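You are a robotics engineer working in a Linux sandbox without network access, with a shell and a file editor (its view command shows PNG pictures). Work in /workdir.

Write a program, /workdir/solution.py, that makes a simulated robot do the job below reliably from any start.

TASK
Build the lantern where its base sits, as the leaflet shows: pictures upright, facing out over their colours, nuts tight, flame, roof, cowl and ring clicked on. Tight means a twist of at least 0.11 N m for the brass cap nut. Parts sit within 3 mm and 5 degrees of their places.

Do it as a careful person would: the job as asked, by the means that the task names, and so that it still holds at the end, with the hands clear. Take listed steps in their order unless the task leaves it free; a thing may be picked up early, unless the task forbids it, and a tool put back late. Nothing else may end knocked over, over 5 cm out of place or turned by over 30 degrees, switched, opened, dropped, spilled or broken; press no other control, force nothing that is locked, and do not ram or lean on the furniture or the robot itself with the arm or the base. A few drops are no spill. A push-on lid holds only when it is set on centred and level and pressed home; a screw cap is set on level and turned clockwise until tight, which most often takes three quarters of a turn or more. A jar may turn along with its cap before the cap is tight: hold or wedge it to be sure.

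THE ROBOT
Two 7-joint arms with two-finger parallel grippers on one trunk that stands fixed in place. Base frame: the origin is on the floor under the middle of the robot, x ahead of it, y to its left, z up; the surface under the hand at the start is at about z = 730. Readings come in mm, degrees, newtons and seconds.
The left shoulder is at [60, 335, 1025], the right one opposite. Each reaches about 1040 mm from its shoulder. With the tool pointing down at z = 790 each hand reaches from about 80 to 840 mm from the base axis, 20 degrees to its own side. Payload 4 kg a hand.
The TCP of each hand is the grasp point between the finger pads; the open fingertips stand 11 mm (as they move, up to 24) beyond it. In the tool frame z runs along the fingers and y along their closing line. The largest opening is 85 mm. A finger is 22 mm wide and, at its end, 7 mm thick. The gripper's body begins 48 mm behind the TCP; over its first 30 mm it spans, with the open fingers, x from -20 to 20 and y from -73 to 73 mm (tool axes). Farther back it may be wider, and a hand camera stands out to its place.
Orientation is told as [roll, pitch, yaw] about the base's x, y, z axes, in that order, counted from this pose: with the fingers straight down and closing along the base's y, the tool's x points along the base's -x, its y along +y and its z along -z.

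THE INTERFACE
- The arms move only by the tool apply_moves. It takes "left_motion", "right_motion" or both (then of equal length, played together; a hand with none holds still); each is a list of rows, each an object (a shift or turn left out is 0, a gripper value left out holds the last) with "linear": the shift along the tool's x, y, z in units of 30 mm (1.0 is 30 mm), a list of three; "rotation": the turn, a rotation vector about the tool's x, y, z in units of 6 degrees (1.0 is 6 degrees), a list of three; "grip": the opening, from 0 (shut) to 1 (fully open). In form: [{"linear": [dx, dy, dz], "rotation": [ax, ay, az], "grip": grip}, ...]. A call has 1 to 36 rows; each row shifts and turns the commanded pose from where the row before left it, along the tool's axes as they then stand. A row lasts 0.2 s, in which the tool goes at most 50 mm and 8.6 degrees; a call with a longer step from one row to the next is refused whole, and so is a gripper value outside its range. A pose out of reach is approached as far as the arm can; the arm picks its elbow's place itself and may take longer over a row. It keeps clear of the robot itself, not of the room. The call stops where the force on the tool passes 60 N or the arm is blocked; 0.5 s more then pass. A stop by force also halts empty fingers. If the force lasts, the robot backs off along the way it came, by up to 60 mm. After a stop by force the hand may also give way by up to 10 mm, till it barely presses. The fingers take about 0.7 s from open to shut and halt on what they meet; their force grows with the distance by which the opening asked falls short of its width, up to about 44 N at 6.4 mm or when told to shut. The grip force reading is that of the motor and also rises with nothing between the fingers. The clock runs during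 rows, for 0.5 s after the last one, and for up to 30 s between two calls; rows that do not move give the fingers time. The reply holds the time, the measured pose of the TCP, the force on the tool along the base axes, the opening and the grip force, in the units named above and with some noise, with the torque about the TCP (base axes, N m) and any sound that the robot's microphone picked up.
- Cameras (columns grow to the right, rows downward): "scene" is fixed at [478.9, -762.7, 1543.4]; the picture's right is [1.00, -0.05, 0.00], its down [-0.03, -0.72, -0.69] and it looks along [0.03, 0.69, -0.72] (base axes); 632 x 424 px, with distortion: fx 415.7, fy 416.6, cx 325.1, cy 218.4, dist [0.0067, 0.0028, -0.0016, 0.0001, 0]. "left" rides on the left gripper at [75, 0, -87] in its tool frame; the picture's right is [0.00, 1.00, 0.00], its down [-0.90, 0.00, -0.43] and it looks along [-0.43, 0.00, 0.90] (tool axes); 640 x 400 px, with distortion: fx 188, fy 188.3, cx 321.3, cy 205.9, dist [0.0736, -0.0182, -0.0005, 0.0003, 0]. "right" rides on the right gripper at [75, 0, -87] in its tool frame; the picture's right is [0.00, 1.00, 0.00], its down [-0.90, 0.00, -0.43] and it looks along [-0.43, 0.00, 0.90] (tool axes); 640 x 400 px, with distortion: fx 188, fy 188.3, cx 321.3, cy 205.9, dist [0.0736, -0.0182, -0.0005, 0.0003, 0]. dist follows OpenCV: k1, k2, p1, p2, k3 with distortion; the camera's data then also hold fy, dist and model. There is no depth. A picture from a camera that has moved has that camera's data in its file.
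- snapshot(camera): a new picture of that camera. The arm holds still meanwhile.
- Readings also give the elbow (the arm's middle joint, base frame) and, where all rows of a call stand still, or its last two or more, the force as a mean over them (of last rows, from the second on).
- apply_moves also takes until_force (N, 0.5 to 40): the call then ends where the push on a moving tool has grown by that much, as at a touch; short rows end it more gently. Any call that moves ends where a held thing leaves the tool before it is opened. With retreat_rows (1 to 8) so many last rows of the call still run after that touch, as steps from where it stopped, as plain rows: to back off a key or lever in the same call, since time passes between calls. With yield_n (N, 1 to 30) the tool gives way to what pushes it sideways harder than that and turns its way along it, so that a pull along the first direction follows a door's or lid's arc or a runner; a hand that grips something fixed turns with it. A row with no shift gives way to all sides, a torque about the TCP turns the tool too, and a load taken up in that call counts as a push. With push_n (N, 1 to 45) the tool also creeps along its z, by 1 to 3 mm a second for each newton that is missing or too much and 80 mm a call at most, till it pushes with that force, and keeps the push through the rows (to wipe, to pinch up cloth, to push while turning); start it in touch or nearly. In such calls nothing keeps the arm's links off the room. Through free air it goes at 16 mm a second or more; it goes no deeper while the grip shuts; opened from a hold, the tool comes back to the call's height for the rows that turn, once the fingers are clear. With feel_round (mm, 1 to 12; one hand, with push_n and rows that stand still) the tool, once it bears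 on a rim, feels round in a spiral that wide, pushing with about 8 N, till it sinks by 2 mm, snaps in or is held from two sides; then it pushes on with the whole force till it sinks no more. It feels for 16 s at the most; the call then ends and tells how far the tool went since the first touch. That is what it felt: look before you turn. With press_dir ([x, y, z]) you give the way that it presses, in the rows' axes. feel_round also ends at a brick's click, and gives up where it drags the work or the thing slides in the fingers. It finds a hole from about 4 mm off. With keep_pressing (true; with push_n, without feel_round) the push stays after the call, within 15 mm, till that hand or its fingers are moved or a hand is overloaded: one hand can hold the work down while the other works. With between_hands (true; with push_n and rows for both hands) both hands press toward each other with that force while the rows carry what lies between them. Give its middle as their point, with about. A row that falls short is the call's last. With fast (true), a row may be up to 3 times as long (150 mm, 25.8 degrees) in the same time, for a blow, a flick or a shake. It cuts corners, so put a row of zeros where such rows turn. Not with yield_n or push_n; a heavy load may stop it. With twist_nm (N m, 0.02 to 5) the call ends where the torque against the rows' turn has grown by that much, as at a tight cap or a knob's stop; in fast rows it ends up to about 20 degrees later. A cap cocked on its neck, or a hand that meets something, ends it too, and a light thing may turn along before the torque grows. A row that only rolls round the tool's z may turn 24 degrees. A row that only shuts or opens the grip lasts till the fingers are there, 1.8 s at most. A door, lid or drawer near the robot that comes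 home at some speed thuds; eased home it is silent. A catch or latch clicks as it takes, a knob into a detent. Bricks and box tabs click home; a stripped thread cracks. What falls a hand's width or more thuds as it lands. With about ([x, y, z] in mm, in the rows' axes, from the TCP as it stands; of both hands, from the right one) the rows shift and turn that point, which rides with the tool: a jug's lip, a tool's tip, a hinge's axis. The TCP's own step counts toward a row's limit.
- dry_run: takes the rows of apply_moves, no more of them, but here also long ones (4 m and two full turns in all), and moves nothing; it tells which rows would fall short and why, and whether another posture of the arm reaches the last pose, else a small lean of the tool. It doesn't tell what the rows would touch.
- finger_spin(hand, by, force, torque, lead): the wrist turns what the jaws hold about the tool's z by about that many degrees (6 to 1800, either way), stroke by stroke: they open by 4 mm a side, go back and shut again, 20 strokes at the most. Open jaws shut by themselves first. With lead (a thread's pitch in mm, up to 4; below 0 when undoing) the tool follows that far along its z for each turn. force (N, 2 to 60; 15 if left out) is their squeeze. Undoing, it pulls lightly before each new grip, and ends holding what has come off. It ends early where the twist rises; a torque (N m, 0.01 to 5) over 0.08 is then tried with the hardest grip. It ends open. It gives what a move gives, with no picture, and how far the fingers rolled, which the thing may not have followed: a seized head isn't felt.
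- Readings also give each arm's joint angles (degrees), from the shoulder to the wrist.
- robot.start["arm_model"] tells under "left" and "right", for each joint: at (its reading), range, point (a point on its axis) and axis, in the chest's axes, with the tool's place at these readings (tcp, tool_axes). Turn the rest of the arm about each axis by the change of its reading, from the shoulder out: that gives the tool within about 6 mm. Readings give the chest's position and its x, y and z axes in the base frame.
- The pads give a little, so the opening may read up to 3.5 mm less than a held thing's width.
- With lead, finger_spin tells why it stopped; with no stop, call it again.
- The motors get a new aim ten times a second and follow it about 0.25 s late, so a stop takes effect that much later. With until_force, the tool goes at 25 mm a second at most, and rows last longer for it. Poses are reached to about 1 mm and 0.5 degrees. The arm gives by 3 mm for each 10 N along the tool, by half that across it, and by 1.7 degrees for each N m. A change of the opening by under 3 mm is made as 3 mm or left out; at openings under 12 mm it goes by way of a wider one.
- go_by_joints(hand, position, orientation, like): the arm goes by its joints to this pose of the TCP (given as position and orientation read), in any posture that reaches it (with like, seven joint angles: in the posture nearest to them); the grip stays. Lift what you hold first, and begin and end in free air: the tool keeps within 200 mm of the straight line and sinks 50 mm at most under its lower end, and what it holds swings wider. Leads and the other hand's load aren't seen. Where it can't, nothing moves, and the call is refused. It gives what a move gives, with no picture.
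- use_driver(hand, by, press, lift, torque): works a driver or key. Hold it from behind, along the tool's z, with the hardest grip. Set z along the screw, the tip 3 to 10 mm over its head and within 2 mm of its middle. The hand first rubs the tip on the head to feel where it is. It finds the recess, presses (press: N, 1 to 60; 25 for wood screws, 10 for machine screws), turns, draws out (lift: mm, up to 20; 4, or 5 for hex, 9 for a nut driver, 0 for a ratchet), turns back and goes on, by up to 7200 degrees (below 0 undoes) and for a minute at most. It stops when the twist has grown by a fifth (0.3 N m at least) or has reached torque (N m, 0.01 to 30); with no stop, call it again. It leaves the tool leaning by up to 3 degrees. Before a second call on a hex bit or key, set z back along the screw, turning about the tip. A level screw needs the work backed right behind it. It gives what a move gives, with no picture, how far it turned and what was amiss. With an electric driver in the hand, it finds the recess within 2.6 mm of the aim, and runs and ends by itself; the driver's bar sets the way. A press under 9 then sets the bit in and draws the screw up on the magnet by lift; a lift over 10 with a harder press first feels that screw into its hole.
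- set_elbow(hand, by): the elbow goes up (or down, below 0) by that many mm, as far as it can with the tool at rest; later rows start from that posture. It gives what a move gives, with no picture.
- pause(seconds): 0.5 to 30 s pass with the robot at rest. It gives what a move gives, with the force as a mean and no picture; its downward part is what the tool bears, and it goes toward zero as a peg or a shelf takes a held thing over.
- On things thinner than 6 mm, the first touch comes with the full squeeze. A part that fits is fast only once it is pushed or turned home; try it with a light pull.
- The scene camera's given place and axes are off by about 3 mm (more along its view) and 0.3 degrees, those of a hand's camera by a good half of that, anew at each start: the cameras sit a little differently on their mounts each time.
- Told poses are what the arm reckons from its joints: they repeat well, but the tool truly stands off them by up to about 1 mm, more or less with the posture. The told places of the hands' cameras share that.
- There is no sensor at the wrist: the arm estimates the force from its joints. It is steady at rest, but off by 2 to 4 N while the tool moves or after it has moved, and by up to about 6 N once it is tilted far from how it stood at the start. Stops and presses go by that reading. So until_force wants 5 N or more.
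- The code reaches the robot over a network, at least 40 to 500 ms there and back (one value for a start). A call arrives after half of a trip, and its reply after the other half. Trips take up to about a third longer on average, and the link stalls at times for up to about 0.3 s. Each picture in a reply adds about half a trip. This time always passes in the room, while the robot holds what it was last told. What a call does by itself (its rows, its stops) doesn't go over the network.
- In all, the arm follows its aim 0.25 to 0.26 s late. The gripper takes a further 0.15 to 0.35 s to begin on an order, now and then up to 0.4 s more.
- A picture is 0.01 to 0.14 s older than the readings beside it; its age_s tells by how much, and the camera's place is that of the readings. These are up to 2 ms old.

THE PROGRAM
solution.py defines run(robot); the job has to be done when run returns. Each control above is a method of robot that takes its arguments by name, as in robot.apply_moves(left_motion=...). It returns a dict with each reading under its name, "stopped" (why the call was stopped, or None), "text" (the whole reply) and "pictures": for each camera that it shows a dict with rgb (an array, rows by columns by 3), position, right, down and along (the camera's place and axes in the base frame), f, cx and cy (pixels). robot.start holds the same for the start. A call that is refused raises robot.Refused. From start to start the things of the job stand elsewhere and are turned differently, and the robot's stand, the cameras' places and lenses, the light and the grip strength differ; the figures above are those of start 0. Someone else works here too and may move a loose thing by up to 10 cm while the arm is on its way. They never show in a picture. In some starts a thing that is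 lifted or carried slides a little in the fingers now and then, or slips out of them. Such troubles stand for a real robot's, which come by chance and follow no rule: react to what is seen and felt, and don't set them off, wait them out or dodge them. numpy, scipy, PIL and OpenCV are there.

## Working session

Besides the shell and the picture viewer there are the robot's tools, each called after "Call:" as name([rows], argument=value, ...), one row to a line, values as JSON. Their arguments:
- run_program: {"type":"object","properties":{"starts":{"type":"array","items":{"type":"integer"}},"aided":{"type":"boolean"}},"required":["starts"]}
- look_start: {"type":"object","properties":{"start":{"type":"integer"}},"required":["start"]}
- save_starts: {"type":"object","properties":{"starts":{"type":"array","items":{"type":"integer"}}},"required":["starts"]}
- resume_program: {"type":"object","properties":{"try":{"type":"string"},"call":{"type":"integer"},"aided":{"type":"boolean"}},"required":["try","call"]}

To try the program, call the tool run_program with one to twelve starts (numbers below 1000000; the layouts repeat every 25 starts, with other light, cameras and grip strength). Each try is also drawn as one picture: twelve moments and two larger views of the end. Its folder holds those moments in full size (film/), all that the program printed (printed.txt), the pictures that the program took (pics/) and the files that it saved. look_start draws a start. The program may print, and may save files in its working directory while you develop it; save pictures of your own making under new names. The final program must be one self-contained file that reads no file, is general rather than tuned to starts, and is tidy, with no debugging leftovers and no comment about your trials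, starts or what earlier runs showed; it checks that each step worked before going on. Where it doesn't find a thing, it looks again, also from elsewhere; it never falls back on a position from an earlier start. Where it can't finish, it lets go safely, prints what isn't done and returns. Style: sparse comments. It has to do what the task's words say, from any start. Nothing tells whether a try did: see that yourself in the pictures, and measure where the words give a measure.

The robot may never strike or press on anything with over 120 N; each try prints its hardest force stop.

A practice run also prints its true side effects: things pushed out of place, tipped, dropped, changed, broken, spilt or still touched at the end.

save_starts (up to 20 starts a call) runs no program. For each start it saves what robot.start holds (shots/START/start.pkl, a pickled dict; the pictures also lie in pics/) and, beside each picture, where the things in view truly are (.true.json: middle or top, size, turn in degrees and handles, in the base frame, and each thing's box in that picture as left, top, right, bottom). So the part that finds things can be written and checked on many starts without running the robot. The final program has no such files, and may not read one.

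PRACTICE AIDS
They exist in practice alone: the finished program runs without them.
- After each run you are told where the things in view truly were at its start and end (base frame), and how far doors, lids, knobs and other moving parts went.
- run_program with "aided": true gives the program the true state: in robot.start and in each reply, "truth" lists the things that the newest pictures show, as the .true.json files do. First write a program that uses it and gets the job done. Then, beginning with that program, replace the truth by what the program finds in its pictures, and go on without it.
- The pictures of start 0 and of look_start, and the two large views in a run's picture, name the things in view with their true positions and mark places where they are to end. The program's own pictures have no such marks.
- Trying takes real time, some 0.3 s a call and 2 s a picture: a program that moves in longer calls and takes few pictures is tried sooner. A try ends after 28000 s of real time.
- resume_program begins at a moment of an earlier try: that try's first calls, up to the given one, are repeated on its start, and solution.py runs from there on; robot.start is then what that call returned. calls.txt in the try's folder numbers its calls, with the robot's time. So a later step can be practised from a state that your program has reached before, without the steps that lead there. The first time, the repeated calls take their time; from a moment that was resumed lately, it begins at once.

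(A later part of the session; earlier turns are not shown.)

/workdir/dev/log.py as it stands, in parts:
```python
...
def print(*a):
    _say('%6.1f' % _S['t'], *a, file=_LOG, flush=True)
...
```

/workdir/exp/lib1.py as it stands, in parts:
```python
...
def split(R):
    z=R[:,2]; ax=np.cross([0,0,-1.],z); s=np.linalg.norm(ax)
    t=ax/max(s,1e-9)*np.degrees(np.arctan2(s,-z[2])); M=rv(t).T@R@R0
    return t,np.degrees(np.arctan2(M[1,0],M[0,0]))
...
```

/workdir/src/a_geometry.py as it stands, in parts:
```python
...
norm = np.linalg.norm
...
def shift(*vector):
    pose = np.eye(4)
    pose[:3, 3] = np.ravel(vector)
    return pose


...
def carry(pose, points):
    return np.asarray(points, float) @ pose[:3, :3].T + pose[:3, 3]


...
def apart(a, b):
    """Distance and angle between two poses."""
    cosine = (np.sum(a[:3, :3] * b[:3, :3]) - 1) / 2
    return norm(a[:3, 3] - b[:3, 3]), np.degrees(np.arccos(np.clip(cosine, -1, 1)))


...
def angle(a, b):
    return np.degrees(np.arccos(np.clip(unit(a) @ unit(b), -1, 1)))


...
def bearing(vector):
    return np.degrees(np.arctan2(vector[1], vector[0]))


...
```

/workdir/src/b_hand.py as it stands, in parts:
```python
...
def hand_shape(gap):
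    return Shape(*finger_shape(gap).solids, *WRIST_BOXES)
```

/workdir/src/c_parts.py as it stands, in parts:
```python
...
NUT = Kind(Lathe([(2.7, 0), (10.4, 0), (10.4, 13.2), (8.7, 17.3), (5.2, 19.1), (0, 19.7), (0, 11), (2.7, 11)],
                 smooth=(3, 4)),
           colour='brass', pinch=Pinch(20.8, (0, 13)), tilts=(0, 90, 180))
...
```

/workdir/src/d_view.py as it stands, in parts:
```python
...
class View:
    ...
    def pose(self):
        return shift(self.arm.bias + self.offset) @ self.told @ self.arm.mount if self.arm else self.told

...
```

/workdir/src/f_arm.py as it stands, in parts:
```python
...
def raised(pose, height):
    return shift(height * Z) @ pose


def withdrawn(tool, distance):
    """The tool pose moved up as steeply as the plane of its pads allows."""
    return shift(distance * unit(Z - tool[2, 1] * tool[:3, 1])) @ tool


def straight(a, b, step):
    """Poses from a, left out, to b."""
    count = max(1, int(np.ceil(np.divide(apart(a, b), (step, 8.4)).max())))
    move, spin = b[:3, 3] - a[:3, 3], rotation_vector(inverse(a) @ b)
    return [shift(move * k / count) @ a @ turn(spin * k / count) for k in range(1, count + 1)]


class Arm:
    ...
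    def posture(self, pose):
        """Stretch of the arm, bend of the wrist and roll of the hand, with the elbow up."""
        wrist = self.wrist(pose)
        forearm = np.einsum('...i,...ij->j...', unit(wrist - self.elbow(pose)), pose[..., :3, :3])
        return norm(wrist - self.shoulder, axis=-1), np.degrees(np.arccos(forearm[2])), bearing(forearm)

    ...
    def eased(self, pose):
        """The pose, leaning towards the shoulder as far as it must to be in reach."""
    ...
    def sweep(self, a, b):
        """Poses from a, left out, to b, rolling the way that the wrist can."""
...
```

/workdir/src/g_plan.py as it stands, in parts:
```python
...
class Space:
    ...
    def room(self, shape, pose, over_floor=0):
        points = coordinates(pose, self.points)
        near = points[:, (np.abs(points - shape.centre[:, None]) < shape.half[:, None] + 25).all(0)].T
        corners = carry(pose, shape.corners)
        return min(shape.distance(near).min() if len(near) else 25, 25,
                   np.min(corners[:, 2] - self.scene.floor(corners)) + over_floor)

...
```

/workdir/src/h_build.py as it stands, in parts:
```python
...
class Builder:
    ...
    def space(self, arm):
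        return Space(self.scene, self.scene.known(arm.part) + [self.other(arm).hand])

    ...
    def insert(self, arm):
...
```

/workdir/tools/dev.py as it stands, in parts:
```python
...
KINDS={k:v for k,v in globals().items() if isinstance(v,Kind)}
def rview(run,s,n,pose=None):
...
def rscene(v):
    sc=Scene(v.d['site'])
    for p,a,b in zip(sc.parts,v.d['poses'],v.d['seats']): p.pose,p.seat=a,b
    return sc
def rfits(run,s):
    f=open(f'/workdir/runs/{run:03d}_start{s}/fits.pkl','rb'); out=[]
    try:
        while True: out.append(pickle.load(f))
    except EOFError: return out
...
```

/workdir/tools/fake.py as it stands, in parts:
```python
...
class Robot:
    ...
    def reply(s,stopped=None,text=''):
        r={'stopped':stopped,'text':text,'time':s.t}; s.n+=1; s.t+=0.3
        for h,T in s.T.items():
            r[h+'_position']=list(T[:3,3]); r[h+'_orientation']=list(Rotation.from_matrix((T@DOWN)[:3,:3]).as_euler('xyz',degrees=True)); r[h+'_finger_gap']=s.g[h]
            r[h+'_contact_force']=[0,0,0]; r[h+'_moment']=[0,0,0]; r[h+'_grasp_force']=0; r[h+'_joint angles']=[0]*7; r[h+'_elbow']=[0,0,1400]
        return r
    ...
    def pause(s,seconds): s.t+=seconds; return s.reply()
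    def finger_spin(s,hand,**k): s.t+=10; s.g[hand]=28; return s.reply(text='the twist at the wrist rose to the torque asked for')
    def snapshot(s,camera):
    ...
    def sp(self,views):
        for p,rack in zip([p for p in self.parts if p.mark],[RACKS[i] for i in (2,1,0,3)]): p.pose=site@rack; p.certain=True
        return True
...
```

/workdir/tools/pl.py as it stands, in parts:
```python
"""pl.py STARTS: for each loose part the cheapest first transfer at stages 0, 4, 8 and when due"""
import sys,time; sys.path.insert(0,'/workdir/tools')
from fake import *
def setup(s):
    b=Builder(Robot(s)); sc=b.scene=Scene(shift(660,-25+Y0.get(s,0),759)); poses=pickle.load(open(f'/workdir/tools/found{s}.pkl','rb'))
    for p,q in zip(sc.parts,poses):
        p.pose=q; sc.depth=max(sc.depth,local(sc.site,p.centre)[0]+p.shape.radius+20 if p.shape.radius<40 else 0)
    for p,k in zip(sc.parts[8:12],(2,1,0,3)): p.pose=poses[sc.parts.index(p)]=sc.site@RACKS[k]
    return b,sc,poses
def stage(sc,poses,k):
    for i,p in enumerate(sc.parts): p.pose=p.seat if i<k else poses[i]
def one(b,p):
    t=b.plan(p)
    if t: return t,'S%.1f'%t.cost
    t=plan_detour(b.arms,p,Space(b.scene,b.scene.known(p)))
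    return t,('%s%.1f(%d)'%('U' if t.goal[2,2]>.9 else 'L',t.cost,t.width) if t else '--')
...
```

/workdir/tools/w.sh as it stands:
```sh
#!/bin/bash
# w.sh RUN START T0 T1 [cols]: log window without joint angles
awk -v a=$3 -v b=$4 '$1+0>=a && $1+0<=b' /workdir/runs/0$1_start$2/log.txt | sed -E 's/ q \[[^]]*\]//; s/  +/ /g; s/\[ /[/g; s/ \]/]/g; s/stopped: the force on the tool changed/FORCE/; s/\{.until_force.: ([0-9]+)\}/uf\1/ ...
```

```bash
cd /workdir && echo 9; tools/w.sh 15 9 935 975 200 | head -40; grep -A22 "GAVE UP roof" runs/015_start9/log.txt | tail -14 | cut -c1-150
```

```text
9
 938.9 r move 18 [711.9 -315.1 809.] [-0.4 8.6 179.5] F [1.1 0.3 1.2] g 45.2 0.0
 938.9 fit FRAME [95] sup 0.66 d [-0.5 0.2 0.] rot [0. -0.1 0.] -> [714.9 -260.1 751.] t0.1@-161 off
 940.5 r pick 2 [711. -315.2 791.4] [-0.4 8.6 179.5] F [1.2 0.8 2.] g 45.2 0.0
 942.2 r pick 4 uf7 [711.4 -314.7 766.5] [-0.4 8.6 179.5] F [0.1 0.4 2.2] g 45.2 0.1
 943.1 r pick 1 [711.1 -314.7 763.6] [-0.4 8.6 179.5] F [1. 1.6 0.7] g 45.2 0.0
 944.3 r pick 2 [714.5 -315.1 767.1] [-0.2 9.3 -180.] F [0.4 1. -0.6] g 45.2 0.0
 945.8 r pick 1 [714.5 -315.2 767.1] [-0.2 9.3 -180.] F [0.4 1.1 -0.5] g 26.1 41.1
 947.6 r lift 5 [713.9 -314.7 812.2] [-0.1 9.3 -180.] F [1.5 0.9 -1.1] g 26.1 40.8
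 947.6 PICKED top frame right cost 3.9 open 45 lean 9->9 TRUE-est [-0.4 0.2 -0.2] tilt 0/0.3 yaw -90.0
 949.1 MOVED top frame [714.0, -260.0, 800.0] [723.0, -295.0, 755.0] 0 install/insert/move
 949.1 r move 15 [713.9 -315. 929.2] [-0.2 9.3 -180.] F [1.7 1.1 0.5] g 0.0 32.1 stopped in row 4 (right hand): the held thing left the tool; the commanded pose is now the measured one
 949.1 Trouble: the top frame slipped out.
 952.5 r move 13 [420.2 -444.9 999.1] [0.1 10.1 -180.] F [2.5 1.3 0.2] g 0.0 32.0
 956.7 r move 17 [714.7 -290.7 844.3] [0. -20.1 90.3] F [0.7 1.2 0.7] g 85.1 0.1
 965.2 r move 36 [687.9 -243.6 844.8] [0. -19.7 -29.8] F [2. 0.7 0.9] g 85.1 0.1
 966.1 r move 1 [688.2 -243.8 844.9] [0.1 -19.8 -29.9] F [2.2 1. 1.1] g 85.1 0.0
 970.8 r move 17 [713.8 -260.8 849.4] [-0.2 0. -119.7] F [0.4 1.1 0.9] g 85.1 0.0
 970.8 recognise top frame [96, 97, 98] [714.9 -260.1 755.] score 0.41 [725.2 -287.7 755.3] tilt 0 cpu 4
 970.8 recognise top frame [97, 96, 98] [769.4 -262.2 742.] score 0.17 [743. -288.6 743.] tilt 0 cpu 3
 970.8 recognise top frame [98, 97, 96] [769.4 -361.2 742.] score 0.16 [759. -335.2 742.9] tilt 0 cpu 3
 970.8 recognise top frame [97, 98, 96] [769.4 -301.2 751.] score 0.25 [741.6 -298.3 742.9] tilt 0 cpu 3
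 970.8 recognise top frame [97, 98, 96] [769.4 -319.2 742.] score 0.25 [741.6 -298.3 742.9] tilt 0 cpu 3
 970.8 recognise top frame [98, 97, 96] [667.4 -340.2 742.] score 0.14 [695.1 -314.4 734.] tilt 0 cpu 3
 970.8 recognise top frame [97, 96, 98] [739.4 -265.2 751.] score 0.29 [727.5 -293.1 743.6] tilt 3 cpu 3
 970.8 recognise top frame [98, 97, 96] [700.4 -346.2 751.] score 0.24 [725.5 -318.3 734.7] tilt 3 cpu 3
 970.8 recognise top frame [98, 96, 97] [664.4 -262.2 742.] score 0.14 [689.9 -289. 743.] tilt 0 cpu 3
    ~~~~~~~~~~~^^^^^^^^^^^^^^
  File "solution.py", line 1830, in g
    out = f(self, *a, **k)
  File "solution.py", line 1591, in insert
    self.move(arm, arm.eased(over(true_seat(part), 25)))
                                  ~~~~~~~~~^^^^^^
  File "solution.py", line 1747, in true_seat
    actual = np.array([carry(inverse(mouth) @ mate.pose @ inverse(mate.seat) @ mouth, point)
                             ~~~~~~~~~~~~~~~^~~~~~~~~~~
ValueError: matmul: Input operand 1 does not have enough dimensions (has 0, gufunc core with signature (n?,k),(k,m?)->(n?,m?) requires 1)

3131.9     r lift 5  [ 739.8 -124.7  893.1] [   0.    18.4 -170.2] F [-0.5  1.6 -2.3] M [-0.27, -0.04, -0.17] g 37.6 40.6 q [  1  56 -42  60  45  59 -
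3133.6     r move 5  [ 739.6 -124.6  844.4] [   0.    18.4 -170.2] F [ 0.4  2.2 -0.1] M [-0.25, 0.17, -0.11] g 37.6 41.1 q [  1  59 -39  64  46  53 -3
3136.1     r put_down 8 {'until_force': 7} [ 739.4 -125.6  806.3] [   0.    18.3 -170.2] F [-0.3  2.   0.9] M [-0.36, 0.12, -0.18] g 37.6 40.3 q [  1 
```

```bash
cd /workdir && echo 19; tools/w.sh 15 19 1000 1300 250 | grep -E "tighten|LOWERED|Trouble|DONE|grip_seated|fit NUT" | sed -E "s/\{'by[^}]*\}//" | head -30; echo 6; tools/w.sh 15 6 2110 2128 | tail -12; echo 21;  tools/w.sh 15 21 1575 1588; tools/w.sh 15 21 2075 2097 | tail -14; echo 10;  tools/w.sh 15 10 1365 1381 | tail -5
```

```text
19
1001.7 fit NUT [112, 113] sup 0.53 d [-0.1 -1. 0.1] rot [-0.2 -0.8 -0.] -> [715.3 18.8 889.8] t0.8@164 off
1013.6 l grip_seated 2 [713.6 20.5 943.1] [0.1 6. 150.5] F [1.8 2.2 -0.2] g 33.5 0.1
1015.2 l grip_seated 3 uf7 [713.1 20.7 920.8] [0.2 4.3 150.4] F [-0.1 1.1 -0.2] g 33.5 0.0
1016.0 l grip_seated 1 [713.5 20.2 918.3] [0.1 4.4 150.3] F [0. 0.6 -1.7] g 33.5 0.0
1017.1 l grip_seated 2 [713.9 20.5 917.1] [0. 3.7 150.4] F [1. 0.8 -2.5] g 33.5 0.1
1018.1 l grip_seated 2 [713.9 20.5 917.] [0.1 3.7 149.9] F [1.1 1.2 -1.9] g 33.5 0.1
1019.6 l grip_seated 1 [713.7 20.2 917.1] [0.1 3.7 149.9] F [0.1 -0.3 -2.4] g 20.5 45.7
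1080.1 l tighten finger_spin  [715.6 18.7 916.8] [-3.1 1.7 78.] F [0.6 0.8 -1.3] g 30.8 0.0 fingers rolled: 799.0 strokes: 6
1150.2 l tighten finger_spin  [714.8 20.9 917.3] [3.3 -0.5 -120.9] F [-1. 0.9 -2.6] g 30.8 0.1 fingers rolled: 771.0 strokes: 6
1212.7 l tighten finger_spin  [715. 19.8 917.2] [1.4 -3.4 -75.5] F [0. 1.9 -1.9] g 30.5 0.1 fingers rolled: 327.0 strokes: 10
1236.3 l tighten finger_spin  [714.5 20.7 916.2] [2.9 -2. -109.4] F [2.3 0.4 -1.6] g 20.5 46.0 fingers rolled: 97.0 strokes: 5 stopped: the arm has no room for the strokes
1239.2 Trouble: a cap nut does not get tight.
1249.6 l grip_seated 2 [715.6 21. 937.2] [-0.2 6.2 150.1] F [1.4 -0.1 -1.3] g 34.0 0.1
1251.2 l grip_seated 3 uf7 [715.4 21.1 915.8] [-0.2 4.2 150.1] F [-0.7 0.4 -1.8] g 34.0 0.1
1252.0 l grip_seated 1 [715.4 20.9 912.7] [-0.2 4.2 150.1] F [0.4 0.4 -1.7] g 34.0 0.0
1253.1 l grip_seated 2 [714.4 20.7 911.9] [0.1 3.8 150.1] F [0.2 2.3 -2.5] g 34.0 0.1
1254.3 l grip_seated 1 [714.5 20.8 911.8] [0.1 3.8 150.1] F [0.6 2.2 -1.7] g 20.8 45.4
6
2115.4 r move 27 [549.4 -2.8 804.2] [0.2 -21.8 -28.2] F [2.2 0.2 1.] g 62.4 0.2
2115.4 fit RING [149] sup 0.44 d [0.3 -0.2 0.] rot [0.1 -0. -1.] -> [564. 19.6 750.5] t100.4@-119 off
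2116.7 r pick 2 [549.4 -2.7 787.5] [0.2 -21.7 -29.2] F [2.2 -1.2 0.9] g 62.4 0.0
2118.3 r pick 4 uf7 [549.5 -2.4 762.4] [0.2 -21.7 -29.1] F [1.4 -0.5 1.9] g 62.4 0.0
2119.1 r pick 1 [549.7 -2.8 760.2] [0.2 -21.7 -29.2] F [0.5 -0.4 4.3] g 62.4 0.3
2120.1 r pick 2 [550. -2.9 760.2] [0.3 -21.8 -29.7] F [0.3 -1.3 6.1] g 62.7 1.2
2121.1 r pick 2 [550. -2.9 760.2] [0.3 -21.8 -29.7] F [0.3 -1.1 6.2] g 62.7 1.8
2122.1 r pick 2 [550.1 -2.7 760.] [0.1 -21.9 -29.7] F [-0.3 -2.4 6.4] g 62.7 1.7
2124.1 r pick 1 [550.1 -2. 765.7] [0.3 -22.3 -29.6] F [-3.2 -4.6 14.1] g 22.4 45.0
2126.4 r pick 1 [550.5 -1.7 765.7] [0.2 -22.3 -29.6] F [1.7 -0.6 1.5] g 62.4 0.1
2127.6 r pick 3 [551.2 -1. 804.9] [0.5 -21.8 -28.8] F [2.7 -2.8 0.6] g 62.4 0.0
2127.6 Trouble: the fingers missed the ring.
21
1579.1 l move 11 [505.7 75.6 810.6] [-0.1 -0.5 -177.] F [-1.3 1.7 -0.6] g 38.8 0.1
1579.1 fit NUT [135] sup 0.61 d [0.3 0.1 -0.] rot [0. 0. -0.] -> [507.4 75.2 739.8] t0.4@-12 off
1580.5 l pick 2 [505.6 75.8 793.1] [-0.1 -0.5 -177.] F [0.2 0.5 -0.3] g 38.8 0.0
1582.2 l pick 4 uf7 [505.3 75.9 768.] [-0.1 -0.6 -177.] F [-0.3 2.1 0.] g 38.8 0.0
1583.1 l pick 1 [505.4 75.8 765.3] [-0.1 -0.5 -177.] F [0.3 1.5 0.2] g 38.8 0.1
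1584.2 l pick 2 [506.2 75.5 764.5] [-0.1 -0.4 -176.5] F [-0.7 1.3 -0.6] g 38.8 0.1
1585.7 l pick 1 [506.2 75.5 764.5] [-0.1 -0.4 -176.5] F [-0.8 1.2 -0.6] g 20.8 37.7
1587.5 MOVED brass cap nut [507.0, 75.0, 749.0] [506.0, 82.0, 749.0] 0 install/pick/lift
1587.5 l lift 5 [506.3 75.1 809.8] [-0.1 -0.4 -176.5] F [0.1 1.8 -0.8] g 0.0 31.3 stopped in row 5 (left hand): the held thing left the tool; the commanded pose is now the measured one
1587.5 Trouble: the cap nut slipped out.
2075.2 r move 22 [550.9 -318. 805.5] [0.3 -19.8 150.2] F [1.9 0.5 0.8] g 85.2 0.0
2079.9 r move 18 [588.5 -280.2 828.9] [-0.3 -19.9 60.3] F [0. -2.1 0.4] g 85.2 0.1
2079.9 recognise ring [168, 169, 170] [563.4 -325.5 767.] score 0.69 [564.2 -326.6 766.7] tilt 0 cpu 1
2079.9 LOCATED ring [564.2 -326.6 766.7] cpu 2 
2086.7 r move 22 [565.4 -325.8 826.7] [0.2 -17.7 177.5] F [-0.4 -0.1 0.9] g 22.8 0.0
2086.7 fit RING [171] sup 0.56 d [0.2 -0.1 -0.] rot [-0.1 0. -0.1] -> [564.5 -326.7 739.7] t0.2@122 off
2088.1 r pick 2 [566.2 -325.9 810.3] [0.2 -17.7 177.5] F [-0.1 -0.2 1.1] g 22.8 0.1
2089.8 r pick 4 uf7 [565.9 -326.2 784.8] [0.2 -17.7 177.5] F [-0.7 -1.2 2.6] g 22.8 0.1
2090.8 r pick 1 [566.3 -326.4 782.8] [0.2 -17.7 177.5] F [-1.3 -2.7 2.8] g 22.8 0.0
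2091.9 r pick 2 [566.3 -326.3 782.6] [0.3 -18.2 177.9] F [-0.6 -2.4 2.3] g 22.8 0.1
2093.0 r pick 2 [567.4 -327. 783.2] [0.2 -17.7 177.4] F [-0.8 -2.2 1.8] g 22.8 0.1
2094.2 r pick 1 [567.5 -327. 783.3] [0.2 -17.7 177.5] F [-0.6 -2. 2.] g 4.0 33.7
2096.1 r lift 5 [567.2 -326.6 828.4] [0.2 -17.6 177.5] F [1.3 -0.9 0.2] g 0.0 30.9 stopped in row 5 (right hand): the held thing left the tool; the commanded pose is now the measured one
2096.1 Trouble: the ring slipped out.
10
1377.7 r move 4 [737.6 -169.2 825.5] [0.1 19.8 -119.8] F [-0.7 -0.4 -0.7] g 84.8 0.0
1380.2 r move 4 [737.7 -169.2 825.5] [0.1 19.8 -119.8] F [-0.7 -0.4 -0.7] g 84.8 0.0
1380.2 recognise cap nut [114, 115, 116] [787.8 -82.6 747.9] score 0.74 [786.9 -82.7 748.4] tilt 0 cpu 2
1380.2 LOCATED cap nut [786.9 -82.7 748.4] cpu 3 TRUE-est [-70.9 1.7 146.6] tilt 0/0.3 yaw 92.0
1380.2 Trouble: the right hand has no clear way.
```

```bash
cd /workdir && for s in 0 1 3 4 6 9 10 16 19 21 23 24; do grep -E "PICKED ring|missed the ring|LOCATED ring" runs/015_start$s/log.txt | sed -E 's/TRUE.*//; s/cpu.*//; s/ +/ /g' | sed "s/^/$s: /" ; done | cut -c1-100;  tools/w.sh 15 23 2399 2412; tools/w.sh 15 23 2444 2456;  tools/w.sh 15 6 2159 2173
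```

```text
0: 2155.9 LOCATED ring [457.9 15.2 744.3] 
0: 2189.7 PICKED ring right cost 5.6 open 35.8 lean 44->66 
1: 2354.9 LOCATED ring [668.1 -23.6 748.7] 
1: 2379.5 PICKED ring right cost 2.1 open 35.8 lean 13->10 
1: 2408.1 LOCATED ring [ 573.7 -422.1 746.1] 
1: 2422.7 PICKED ring right cost 4.6 open 58.4 lean 48->54 
1: 2463.4 LOCATED ring [ 574.2 -421.1 745.2] 
1: 2489.9 PICKED ring right cost 5.1 open 58.4 lean 49->51 
1: 2529.5 LOCATED ring [ 572.1 -422.3 746.1] 
1: 2542.2 PICKED ring right cost 4.6 open 58.4 lean 48->54 
1: 2583.2 LOCATED ring [ 570.1 -420.3 746.2] 
1: 2605.0 PICKED ring right cost 4.6 open 58.4 lean 47->54 
3: 2365.9 LOCATED ring [ 501. -176. 745.8] 
3: 2388.7 PICKED ring left cost 6.2 open 58.4 lean 41->60 
3: 2418.2 LOCATED ring [613.6 225. 766.6] 
3: 2435.2 PICKED ring left cost 1.5 open 22.4 lean 18->18 
4: 2327.8 LOCATED ring [812.5 -36. 744.1] 
4: 2353.4 PICKED ring right cost 3.0 open 35.8 lean 22->26 
4: 2376.9 LOCATED ring [ 597.2 -286.4 746. ] 
4: 2392.6 PICKED ring right cost 4.6 open 58.4 lean 37->63 
4: 2415.8 LOCATED ring [ 596.7 -284.7 766.5] 
4: 2430.2 PICKED ring right cost 1.5 open 22.4 lean 28->27 
6: 2105.2 LOCATED ring [551.1 -3.5 745.7] 
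6: 2127.6 Trouble: the fingers missed the ring.
6: 2148.7 LOCATED ring [543.9 -17.7 745.6] 
6: 2172.6 Trouble: the fingers missed the ring.
6: 2193.2 LOCATED ring [532.5 -3.8 746.2] 
6: 2210.2 PICKED ring right cost 4.8 open 58.4 lean 46->54 
6: 2238.1 LOCATED ring [ 578.1 -323.6 765.9] 
6: 2252.6 PICKED ring right cost 1.2 open 22.4 lean 18->18 
9: 3224.2 LOCATED ring [ 541.8 -106.4 747.3] 
9: 3246.3 PICKED ring right cost 4.7 open 35.8 lean 35->63 
9: 3295.8 LOCATED ring [ 567.6 -239.8 746.3] 
9: 3312.7 PICKED ring right cost 5.0 open 58.4 lean 46->54 
9: 3339.1 LOCATED ring [ 623.4 -286.5 766.5] 
9: 3355.9 PICKED ring right cost 1.5 open 22.4 lean 18->18 
10: 2546.4 LOCATED ring [526.3 78.2 746. ] 
10: 2567.6 PICKED ring left cost 5.1 open 58.4 lean 50->51 
10: 2593.2 LOCATED ring [611. 227.2 765.9] 
10: 2607.3 PICKED ring left cost 1.6 open 22.4 lean 19->18 
16: 1955.8 LOCATED ring [787.6 61.3 745.3] 
16: 1974.4 PICKED ring left cost 4.6 open 58.4 lean 46->54 
16: 2000.5 LOCATED ring [612.4 225.8 765.9] 
16: 2015.5 PICKED ring left cost 1.6 open 22.4 lean 19->18 
19:  142.8 LOCATED ring [763. 13.9 745.8] 
19:  168.1 PICKED ring right cost 2.6 open 35.8 lean 22->21 
19: 2282.2 LOCATED ring [514.7 73. 746.3] 
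19: 2309.1 PICKED ring right cost 6.1 open 58.4 lean 50->51 
19: 2344.1 LOCATED ring [513.4 171.5 766.4] 
19: 2357.2 PICKED ring left cost 1.4 open 22.4 lean 0->0 
21: 2001.8 LOCATED ring [ 604.5 -160.8 746.4] 
21: 2017.7 PICKED ring right cost 1.3 open 35.8 lean 8->8 
21: 2041.2 LOCATED ring [ 566.2 -325.5 746.4] 
21: 2055.2 PICKED ring right cost 4.8 open 58.4 lean 62->39 
21: 2079.9 LOCATED ring [ 564.2 -326.6 766.7] 
21: 2110.8 LOCATED ring [ 563.8 -326.9 766. ] 
21: 2123.3 PICKED ring right cost 1.2 open 22.4 lean 18->18 
23: 2393.8 LOCATED ring [ 541.1 -305. 745.6] 
23: 2411.0 Trouble: the fingers missed the ring.
23: 2432.5 LOCATED ring [ 537.2 -318.2 746.1] 
23: 2455.9 Trouble: the fingers missed the ring.
23: 2477.5 LOCATED ring [ 541. -330.7 745.9] 
23: 2501.9 PICKED ring right cost 5.4 open 58.4 lean 38->63 
2399.4 r move 10 [531.8 -301.4 808.3] [0.1 -35.6 -27.4] F [-1.3 -0.4 3.4] g 58.4 0.0
2399.4 fit RING [154] sup 0.49 d [0.6 0.4 -0.1] rot [0.2 0. 1.2] -> [565.1 -316.7 750.9] t101.3@154 off
2400.8 r pick 2 [532.3 -301.4 790.9] [0.2 -35.2 -26.5] F [-2.1 -0.7 0.5] g 58.4 0.0
2402.5 r pick 4 uf7 [532.4 -302. 765.8] [0.2 -35.2 -26.5] F [-1. -1.3 1.6] g 58.4 0.1
2403.4 r pick 1 [531.9 -302.4 762.9] [0.2 -35.1 -26.5] F [-1.3 0.2 1.6] g 58.4 0.1
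2404.6 r pick 2 [532.4 -300.4 763.] [0.1 -35.6 -25.9] F [-1.2 -0.6 1.4] g 58.4 0.0
2405.7 r pick 2 [532.2 -300.6 762.8] [0.8 -35.3 -26.4] F [-0.9 -0.9 1.8] g 58.4 0.0
2408.1 r pick 1 [531.6 -302. 765.4] [0.4 -35.7 -26.4] F [-1.6 -1.9 4.4] g 9.9 38.7 stopped in row 1 (right hand): the held thing left the tool; the commanded pose is now the measured one
2409.7 r pick 1 [531.3 -302.1 765.2] [0.4 -35.7 -26.4] F [-1.6 -2.2 2.3] g 58.7 0.0
2411.0 r pick 3 [531.8 -300.4 807.5] [0.5 -35.6 -27.5] F [-2. 0.5 1.3] g 58.7 0.1
2411.0 Trouble: the fingers missed the ring.
2444.8 r move 6 [525. -322.4 807.5] [1.2 -35.2 13.8] F [-1.4 0.2 2.8] g 58.7 0.1
2444.8 fit RING [158] sup 0.51 d [0.2 0. -0.1] rot [0. 0.1 -0.6] -> [563. -311.7 751.3] t101.1@-167 off
2446.3 r pick 2 [525.2 -321.5 790.6] [1.2 -35.2 13.3] F [0. -0.5 2.8] g 58.7 0.0
2448.0 r pick 4 uf7 [525. -321.2 765.1] [1.2 -35.2 13.4] F [-0.6 0.5 2.1] g 58.7 0.1
2448.9 r pick 1 [524.8 -320.7 763.1] [1.2 -35.2 13.3] F [-0.8 1.1 2.7] g 58.7 0.2
2450.0 r pick 2 [524.6 -321.9 762.9] [1.2 -35.2 12.8] F [-0.7 0.9 2.8] g 58.7 0.0
2452.0 r pick 1 [524. -320.3 765.8] [1.4 -35.2 12.5] F [-1.5 2.3 8.6] g 9.2 38.8
2454.4 r pick 1 [525. -320.8 767.] [1.2 -35.3 12.8] F [1.4 0.2 2.4] g 58.7 0.0
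2455.9 r pick 4 [524.8 -322.7 807.8] [0.8 -35. 13.5] F [-1.9 -0.3 1.2] g 58.7 0.1
2455.9 Trouble: the fingers missed the ring.
2159.9 r move 34 [536.6 -29.3 805.4] [-0.3 -49.5 60.5] F [-0.2 -1.9 0.2] g 48.5 0.1
2159.9 fit RING [153] sup 0.49 d [0.4 0.6 0.1] rot [0.2 0. 0.1] -> [557.6 5.9 750.5] t100.4@-120 off
2161.1 r pick 2 [537.9 -28. 788.3] [0.4 -49.6 60.] F [0.6 -0.7 1.] g 48.5 0.1
2162.7 r pick 4 uf7 [537.8 -27.9 764.1] [0.4 -49.6 59.9] F [2.2 0.3 0.4] g 48.5 0.1
2163.5 r pick 1 [537.4 -27.9 761.4] [0.3 -49.6 60.] F [0.7 -0.8 1.2] g 48.5 0.1
2164.5 r pick 2 [538.3 -29.5 761.4] [0.2 -49.7 60.2] F [1.3 1.4 0.6] g 48.5 0.0
2165.5 r pick 2 [537.9 -30.5 761.3] [0.1 -49.5 59.8] F [2. 2. 0.8] g 48.5 0.1
2166.5 r pick 2 [537.8 -30.6 761.4] [0.6 -49.3 59.8] F [1.8 0.7 1.5] g 48.5 0.0
2167.5 r pick 2 [537.7 -30.5 761.3] [0.4 -49.3 59.9] F [2.2 -0.1 2.8] g 48.8 1.8
2169.1 r pick 1 [539.6 -32.4 763.] [0.2 -49.4 59.5] F [3. -4.8 5.2] g 4.4 41.0
2171.4 r pick 1 [539.8 -32.1 762.7] [0.3 -49.5 59.4] F [0.1 -1.3 -1.] g 48.8 0.1
2172.6 r pick 3 [535.2 -29.9 805.2] [1.2 -49.1 59.2] F [0.5 -3.5 -2.8] g 48.8 0.0
2172.6 Trouble: the fingers missed the ring.
```

```bash
cd /workdir && grep -E " look " runs/015_start21/log.txt | awk '$1>940 && $1<970' ; cat > /tmp/a.py <<'E'
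import sys; sys.path.insert(0,'/workdir/tools')
from pl import *
for s,c,t0 in (21,(797.9,11.3,748.6),956),(10,(786.9,-82.7,748.4),1380):
    n=[int(l.split()[2]) for l in open(f'/workdir/runs/015_start{s}/log.txt') if ' look ' in l and float(l.split()[0])<t0+1][-1]
    v=rview(15,s,n); b=Builder(Robot(s)); sc=b.scene=rscene(v); sc.depth=setup(s)[1].depth
    for a,(P,g,_,_) in zip(b.arms,v.d['arms']): a.aim=P; b.robot.T[a.side]=P; b.robot.g[a.side]=g
    for a in b.arms: a.reply=b.robot.reply()
    p=min(sc.parts,key=lambda p:norm(p.centre-c)); p.pose=shift(np.array(c)-NUT.centre); print(sc.depth,[q.name for q in sc.parts if apart(q.pose,q.seat)[0]<8])
    t,txt=one(b,p); print(txt)
    T=p.pose@t.grip; sp=b.space(t.arm); print(t.arm.side,angle(T[:3,2],-Z),bearing(T[:3,2]),bearing(T[:3,0]),t.arm.posture(T))
    ready=t.arm.eased(withdrawn(T,45))
    for h in 0,25,50,80,110,150,190,240:
        L=t.arm.eased(raised(ready,h)); print(h,round(angle(L[:3,2],-Z)),[round(sp.room(hand_shape(round(t.opening)),x),1) for x in [ready]+straight(ready,L,16)])
    for k in 0,4,8:
        b2,sc2,poses=setup(s); stage(sc2,poses,k); q=min(sc2.parts,key=lambda p:norm(p.centre-c)); print(k,one(b2,q)[1])
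E
OMP_NUM_THREADS=1 python /tmp/a.py
```

```text
 949.2     look 107 l install/locate/inspect
 951.1     look 108 l install/locate/inspect
 956.1     look 109 l install/locate/inspect
171.58566726773054 ['candle cup', 'candle body', 'battery', 'flame top', 'post', 'post', 'post', 'post', 'flower panel', 'wave panel', 'sun panel', 'leaf panel', 'top frame']
S4.0
left 45.0 -80.00000000000001 -80.00000000000001 (np.float64(706.6586228425199), np.float64(62.1277950419951), np.float64(-93.93074987509735))
0 45 [np.float64(3.7), np.float64(3.7)]
25 45 [np.float64(3.7), np.float64(1.1), np.float64(0.3)]
50 45 [np.float64(3.7), np.float64(1.1), np.float64(0.3), np.float64(3.3), np.float64(6.3)]
80 45 [np.float64(3.7), np.float64(0.1), np.float64(2.0), np.float64(5.8), np.float64(10.1), np.float64(18.0)]
110 45 [np.float64(3.7), np.float64(-0.0), np.float64(1.8), np.float64(5.6), np.float64(9.6), np.float64(17.1), 25, 25]
150 45 [np.float64(3.7), np.float64(-0.2), np.float64(1.5), np.float64(5.1), np.float64(8.7), np.float64(15.0), 25, 25, 25, 25, 25]
190 46 [np.float64(3.7), np.float64(-0.2), np.float64(1.5), np.float64(5.2), np.float64(9.2), np.float64(16.9), 25, 25, 25, 25, 25, 25, 25]
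240 47 [np.float64(3.7), np.float64(-0.5), np.float64(0.9), np.float64(4.4), np.float64(7.8), np.float64(14.2), np.float64(24.9), 25, 25, 25, 25, 25, 25, 25, 25, 25, 25]
0 S2.5
4 S2.5
8 S3.0
210.90749067469588 ['candle cup', 'candle body', 'battery', 'flame top', 'post', 'post', 'post', 'post', 'flower panel', 'wave panel', 'sun panel', 'leaf panel', 'top frame', 'cap nut']
S3.9
right 42.0 89.99999999999999 89.99999999999999 (np.float64(730.8535639076915), np.float64(81.00884273560685), np.float64(94.32059812382022))
0 42 [np.float64(13.2), np.float64(13.2)]
25 42 [np.float64(13.2), np.float64(12.6), np.float64(12.0)]
50 42 [np.float64(13.2), np.float64(13.0), np.float64(12.6), np.float64(8.5), np.float64(7.8)]
80 42 [np.float64(13.2), np.float64(13.0), np.float64(10.6), np.float64(8.1), np.float64(15.0), np.float64(22.1)]
110 42 [np.float64(13.2), np.float64(13.0), np.float64(10.9), np.float64(8.4), np.float64(14.8), np.float64(21.8), 25, 25]
150 43 [np.float64(13.2), np.float64(13.0), np.float64(11.4), np.float64(8.2), np.float64(12.8), np.float64(19.5), 25, 25, 25, 25, 25]
190 44 [np.float64(13.2), np.float64(12.9), np.float64(10.7), np.float64(8.1), np.float64(14.3), np.float64(21.2), 25, 25, 25, 25, 25, 25, 25]
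240 45 [np.float64(13.2), np.float64(12.9), np.float64(10.6), np.float64(8.0), np.float64(14.6), np.float64(21.6), 25, 25, 25, 25, 25, 25, 25, 25, 25, 25]
0 S2.8
4 S2.8
8 S3.4
```

```bash
cd /workdir && tools/w.sh 15 10 1355 1420 150 | head -24; cat >> /tmp/a.py <<'E'
a=b.arms[1]; print(a.aim[:3,3],a.gap)
for h in 0,25,50,80,110,150,190,240:
    hs=np.array([a.aim[2,3],ready[2,3]]); f,l=(a.eased(raised(P,x)) for P,x in zip((a.aim,ready),hs.max()+h-hs))
    print(h,[round(float(sp.room(hand_shape(85),x))) for x in straight(a.aim,f,16)],[round(float(sp.room(hand_shape(85),x))) for x in a.sweep(f,l)])
E
OMP_NUM_THREADS=1 python /tmp/a.py | tail -9
```

```text
1367.8 r tighten finger_spin {'by': 1500, 'force': 20, 'torque': 0.16, 'lead': 0.4} [716.6 -81.1 914.9] [1.3 0.2 170.1] F [-0.3 -0.3 -0.6] g 30.4 0.1 
1368.9 r release 1 [716.6 -81.1 914.9] [1.3 0.2 170.1] F [-0.3 -0.3 -0.6] g 30.4 0.0
1370.8 r release 5 [716.3 -79.8 959.4] [-0.7 3.7 170.5] F [0.6 0. -0.4] g 30.4 0.0
1370.8 DONE cap nut real 2168 TRUE-est [0.9 -0.7 0.7] tilt 0/0.0 yaw 92.0
1375.3 r move 17 [737.5 -169.6 825.2] [0. 19.8 -119.8] F [-0.8 0.5 -0.6] g 84.8 0.2
1377.7 r move 4 [737.6 -169.2 825.5] [0.1 19.8 -119.8] F [-0.7 -0.4 -0.7] g 84.8 0.0
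1380.2 r move 4 [737.7 -169.2 825.5] [0.1 19.8 -119.8] F [-0.7 -0.4 -0.7] g 84.8 0.0
1380.2 recognise cap nut [114, 115, 116] [787.8 -82.6 747.9] score 0.74 [786.9 -82.7 748.4] tilt 0 cpu 2
1380.2 LOCATED cap nut [786.9 -82.7 748.4] cpu 3 TRUE-est [-70.9 1.7 146.6] tilt 0/0.3 yaw 92.0
1380.2 Trouble: the right hand has no clear way.
1389.2 r move 17 [418.8 -445.6 1000.2] [0. 9.9 -179.7] F [-0.4 0.6 -0.2] g 84.8 0.1
1393.7 r move 17 [736.4 -169.5 825.9] [0. 20. -119.8] F [-1.1 -0.9 -0.8] g 84.8 0.1
1396.2 r move 4 [736.4 -169.7 825.9] [0. 20. -119.8] F [-1. -0.8 -0.8] g 84.8 0.0
1398.7 r move 4 [736.4 -169.7 825.9] [0. 20. -119.8] F [-1.1 -0.8 -0.8] g 84.8 0.0
1398.7 recognise cap nut [117, 118, 119] [786.9 -82.7 748.4] score 0.75 [786.9 -82.7 748.4] tilt 0 cpu 2
1398.7 LOCATED cap nut [786.9 -82.7 748.4] cpu 3 TRUE-est [-70.9 1.7 146.6] tilt 0/0.4 yaw 92.0
1408.9 r move 31 [785.8 -89.5 810.3] [0. -36.5 83.4] F [-1.2 0.4 0.] g 38.9 0.1
1408.9 fit NUT [120] sup 0.53 d [0.2 1. -0.] rot [-0. 0.1 0.] -> [787.1 -81.6 738.5] t0.4@-95 off
1410.8 r pick 2 [786.2 -87.6 793.8] [0. -36.4 83.4] F [-0.8 -0.1 1.4] g 38.9 0.1
1412.8 r pick 4 uf7 [786.7 -87.6 768.6] [-0.1 -36.5 83.4] F [-0.1 1.2 1.1] g 38.9 0.0
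1413.8 r pick 1 [786.5 -87.7 766.3] [-0.1 -36.4 83.4] F [-1.1 0.2 1.9] g 38.9 0.1
1415.1 r pick 2 [786.4 -88.8 765.3] [-0.1 -36.4 83.4] F [-0.1 1.2 1.5] g 38.9 0.0
1416.3 r pick 2 [786.4 -87.7 766.] [-0.1 -36.4 83.4] F [-0.5 1. 0.3] g 38.9 0.1
1418.1 r pick 1 [785.9 -87.8 765.7] [0.2 -36.4 83.2] F [-1.2 0.4 -0.1] g 20.8 44.0
[ 737.7  -169.22  825.48] 84.8
0 [22] [24, 25, 18, 10, 3, 3, 6]
25 [25, 25] [25, 25, 17, 10, 3, 2, 6]
50 [25, 25, 25, 25] [25, 23, 14, 7, 0, -1, 2]
80 [25, 25, 25, 25, 25] [25, 25, 18, 11, 7, 8, 9]
110 [25, 25, 25, 25, 25, 25, 25] [25, 25, 25, 25, 25, 24, 23]
150 [25, 25, 25, 25, 25, 25, 25, 25, 25, 25] [25, 25, 25, 25, 25, 25, 25]
190 [25, 25, 25, 25, 25, 25, 25, 25, 25, 25, 25, 25] [25, 25, 25, 25, 25, 25, 25]
240 [25, 25, 25, 25, 25, 25, 25, 25, 25, 25, 25, 25, 25, 25, 25, 25] [25, 25, 25, 25, 25, 25, 25]
```

```bash
cd /workdir && for s in 19 3; do grep -E "tighten finger|grip_seated 1 .* g 2[01]" runs/015_start$s/log.txt | sed -E "s/\{'by[^}]*\}//; s/ F \[[^]]*\]//; s/ M \[[^]]*\]//; s/  +/ /g; s/\[ /[/g; s/finger_spin//; s/fingers //; s/the twist at the wrist//" | cut -c1-170 | head -18; done; echo; grep -h -E "fit [A-Z]+ " runs/015_start*/log.txt >/dev/null; cat > tools/conf.py <<'E'
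import sys; sys.path.insert(0,'/workdir/tools')
from dev import *
run=int(sys.argv[1]); D={}
for d in glob.glob(f'/workdir/runs/{run:03d}_start*'):
    s=int(d.split('start')[1])
    for kind,vs,p0,(p,sup),tag in rfits(run,s):
        if tag[-1]==sys.argv[2]:
            K=KINDS[kind]; dd=carry(p,K.centre)-carry(p0,K.centre)
            D.setdefault(kind,[]).append((sup,norm(dd[:2]),dd[2],angle(p[:3,2],p0[:3,2]),len(vs),s,vs[0][0]))
for k,v in D.items():
    v=np.array(v); print('%-8s'%k,len(v),'sup',np.sort(v[:,0])[[0,1,len(v)//2]],'xy max %.1f z %.1f..%.1f tilt %.1f single %d'%(v[:,1].max(),v[:,2].min(),v[:,2].max(),v[:,3].max(),(v[:,4]<2).sum()),'worst %d:%d'%tuple(v[v[:,0].argmin(),5:]))
E
python tools/conf.py 15 confirm; python tools/conf.py 15 pick
```

```text
1019.6 l grip_seated 1 [713.7 20.2 917.1] [0.1 3.7 149.9] g 20.5 45.7 q [28 69 27 12 -26 97 8]
1080.1 l tighten  [715.6 18.7 916.8] [-3.1 1.7 78. ] g 30.8 0.0 q [25 73 4 2 -5 101 77] rolled: 799.0 strokes: 6
1150.2 l tighten  [714.8 20.9 917.3] [3.3 -0.5 -120.9] g 30.8 0.1 q [25 72 6 4 -7 100 -84] rolled: 771.0 strokes: 6
1212.7 l tighten  [715. 19.8 917.2] [1.4 -3.4 -75.5] g 30.5 0.1 q [25 73 6 2 -8 102 -129] rolled: 327.0 strokes: 10
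1236.3 l tighten  [714.5 20.7 916.2] [2.9 -2. -109.4] g 20.5 46.0 q [25 73 7 2 -9 102 -95] rolled: 97.0 strokes: 5 stopped: the arm has no room for the strokes
1254.3 l grip_seated 1 [714.5 20.8 911.8] [0.1 3.8 150.1] g 20.8 45.4 q [24 69 -6 13 6 94 4]
1307.1 l tighten  [714.2 20.6 911.6] [2.6 1.6 -146.5] g 30.8 0.0 q [25 71 3 7 -3 98 -58] rolled: 457.0 strokes: 6 stopped:  rose to the torque asked for
1384.6 l grip_seated 1 [715.7 130. 916.7] [-0.2 -0.1 160.2] g 20.8 46.1 q [17 62 2 27 -1 91 3]
1445.3 l tighten  [714.5 130.5 915.1] [-0.1 -0.3 -0.2] g 31.3 0.1 q [12 62 -21 29 18 90 158] rolled: 880.0 strokes: 6
1516.2 l tighten  [714.1 130.6 913.9] [-0.6 0. 0. ] g 30.8 0.0 q [12 63 -22 29 19 90 158] rolled: 900.0 strokes: 6
1582.1 l tighten  [714.8 130. 912.1] [0.4 0.7 110. ] g 30.8 0.0 q [15 62 -7 29 5 89 52] rolled: 667.0 strokes: 6 stopped:  rose to the torque asked for
1660.5 l grip_seated 1 [605.2 19.6 916.4] [0. -0.2 150.3] g 20.8 45.5 q [22 51 -19 52 15 78 -8]
1722.2 l tighten  [604.6 20.1 914.6] [-0.2 -0.3 -29.8] g 31.6 0.1 q [14 55 -41 53 33 81 163] rolled: 900.0 strokes: 6
1793.9 l tighten  [604.7 19.9 913. ] [-0.2 0.3 -30.1] g 31.6 0.0 q [15 55 -40 52 32 82 164] rolled: 900.0 strokes: 6
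1860.1 l tighten  [605. 19.7 911.7] [0.4 -0.3 97. ] g 30.8 0.0 q [24 51 -14 53 11 78 48] rolled: 634.0 strokes: 6 stopped:  rose to the torque asked for
1931.0 l grip_seated 1 [605.4 129.9 916.3] [0.4 0.1 160.3] g 20.8 46.2 q [20 43 0 68 0 70 0]
1993.3 l tighten  [604.8 130.2 915.1] [0.2 0.8 -20.1] g 31.6 0.1 q [1 50 -43 65 33 77 159] rolled: 900.0 strokes: 6
2064.4 l tighten  [605.8 129.9 913.1] [0.7 1. -20.7] g 31.3 0.0 q [1 50 -43 65 33 77 160] rolled: 900.0 strokes: 6
1171.2 r grip_seated 1 [714.9 -81.6 917.2] [-0.1 1. -160.1] g 20.8 39.4 q [14 70 -52 19 49 97 -9]
1233.2 r tighten  [715. -81.3 916.7] [-1.3 -0.9 49.8] g 31.2 0.1 q [22 64 8 22 -7 92 -149] rolled: 870.0 strokes: 6
1304.6 r tighten  [714.7 -80.8 915.7] [-1.3 -0.3 39.5] g 30.7 0.0 q [23 66 15 20 -13 95 -159] rolled: 910.0 strokes: 6
1371.9 r tighten  [714.5 -81.4 914.5] [0.6 1.3 -179.6] g 30.1 0.0 q [21 65 2 21 0 93 -20] rolled: 616.0 strokes: 6 stopped:  rose to the torque asked for
1447.6 l grip_seated 1 [713.5 30.1 917.6] [-0.1 3.9 150.1] g 20.3 39.5 q [19 70 -52 17 49 95 -2]
1509.7 l tighten  [715.4 29.6 916.5] [-1.6 -3.6 -10.3] g 30.7 0.0 q [22 68 -19 16 17 93 163] rolled: 880.0 strokes: 6
1581.7 l tighten  [715.7 30. 914.5] [-1.9 -2.7 -1.5] g 30.1 0.1 q [23 69 -12 12 11 95 156] rolled: 890.0 strokes: 6
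1647.3 l tighten  [715.5 30.2 912.6] [-1.6 2.8 104. ] g 30.7 0.0 q [24 69 -3 12 2 96 52] rolled: 667.0 strokes: 6 stopped:  rose to the torque asked for
1735.8 r grip_seated 1 [605. -80.1 917. ] [0. 0. -159.9] g 20.0 39.7 q [22 46 -6 62 4 73 -7]
1797.1 r tighten  [605.7 -80.3 915.7] [0.5 0.2 29.8] g 29.6 0.1 q [39 48 34 62 -25 76 -159] rolled: 890.0 strokes: 6
1868.7 r tighten  [606. -80. 915.5] [0.5 -0.4 29.1] g 30.1 0.1 q [39 48 34 63 -26 76 -159] rolled: 900.0 strokes: 6
1933.0 r tighten  [605.6 -80.3 915.1] [-1.1 -0.9 173.8] g 30.4 0.0 q [24 46 0 62 -2 73 -29] rolled: 631.0 strokes: 6 stopped:  rose to the torque asked for
2008.5 l grip_seated 1 [605.4 29.9 917.2] [-0.4 -0.2 150.5] g 20.8 39.7 q [38 50 23 55 -17 78 10]
2070.2 l tighten  [605.2 29.8 916. ] [-0.3 -0.6 -20.2] g 31.7 0.0 q [15 53 -36 55 28 78 156] rolled: 890.0 strokes: 6
2142.7 l tighten  [604.9 30.5 914.6] [-1. -0.5 -20.6] g 31.7 0.1 q [13 54 -39 56 30 79 156] rolled: 900.0 strokes: 6
2208.0 l tighten  [605.3 30.5 913.8] [0.4 0.8 118.2] g 32.0 0.0 q [24 49 -10 56 7 75 29] rolled: 619.0 strokes: 6 stopped:  rose to the torque asked for

CUP      12 sup [0.6  0.6  0.65] xy max 1.2 z -0.5..0.9 tilt 0.8 single 4 worst 1:31
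BODY     12 sup [0.69 0.69 0.72] xy max 1.7 z 0.4..1.2 tilt 0.6 single 7 worst 4:35
BATTERY  12 sup [0.45 0.47 0.53] xy max 1.9 z -2.1..0.1 tilt 1.5 single 10 worst 4:46
FLAME    12 sup [0.43 0.45 0.59] xy max 2.1 z -0.6..2.5 tilt 1.3 single 6 worst 1:61
POST     48 sup [0.46 0.46 0.58] xy max 1.7 z -0.6..1.3 tilt 0.8 single 0 worst 6:66
PANEL    48 sup [0.46 0.46 0.61] xy max 2.1 z -2.0..2.6 tilt 2.8 single 2 worst 16:88
FRAME    11 sup [0.5  0.56 0.61] xy max 1.0 z -0.5..0.7 tilt 0.4 single 2 worst 4:103
NUT      43 sup [0.43 0.44 0.55] xy max 1.9 z -1.1..1.2 tilt 1.2 single 2 worst 4:139
ROOF     9 sup [0.44 0.55 0.6 ] xy max 1.4 z 1.3..2.6 tilt 0.6 single 2 worst 4:147
COWL     10 sup [0.12 0.18 0.59] xy max 1.8 z 0.5..3.6 tilt 1.5 single 1 worst 16:147
RING     8 sup [0.16 0.25 0.53] xy max 1.8 z -1.1..2.8 tilt 1.2 single 0 worst 16:159
CUP      12 sup [0.51 0.55 0.57] xy max 0.8 z -0.1..-0.0 tilt 0.1 single 12 worst 6:24
BODY     12 sup [0.57 0.59 0.67] xy max 1.0 z -0.1..-0.0 tilt 0.2 single 12 worst 19:36
BATTERY  16 sup [0.38 0.39 0.47] xy max 1.2 z -0.0..0.0 tilt 0.5 single 16 worst 1:48
FLAME    24 sup [0.43 0.43 0.55] xy max 1.1 z -0.1..0.0 tilt 0.9 single 24 worst 0:53
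POST     48 sup [0.44 0.46 0.6 ] xy max 1.6 z -0.0..-0.0 tilt 0.3 single 48 worst 0:68
PANEL    48 sup [0.58 0.59 0.7 ] xy max 1.3 z -0.0..0.0 tilt 0.5 single 48 worst 4:95
FRAME    12 sup [0.57 0.61 0.63] xy max 1.4 z -0.0..0.1 tilt 0.3 single 12 worst 1:103
NUT      57 sup [0.37 0.43 0.52] xy max 1.8 z -0.0..0.1 tilt 1.1 single 57 worst 1:109
ROOF     10 sup [0.55 0.56 0.61] xy max 0.4 z -0.0..0.1 tilt 0.3 single 10 worst 19:141
COWL     14 sup [0.57 0.57 0.6 ] xy max 0.7 z -0.1..-0.0 tilt 0.3 single 14 worst 23:138
RING     32 sup [0.24 0.35 0.51] xy max 1.7 z -0.1..0.1 tilt 1.9 single 32 worst 1:160
```

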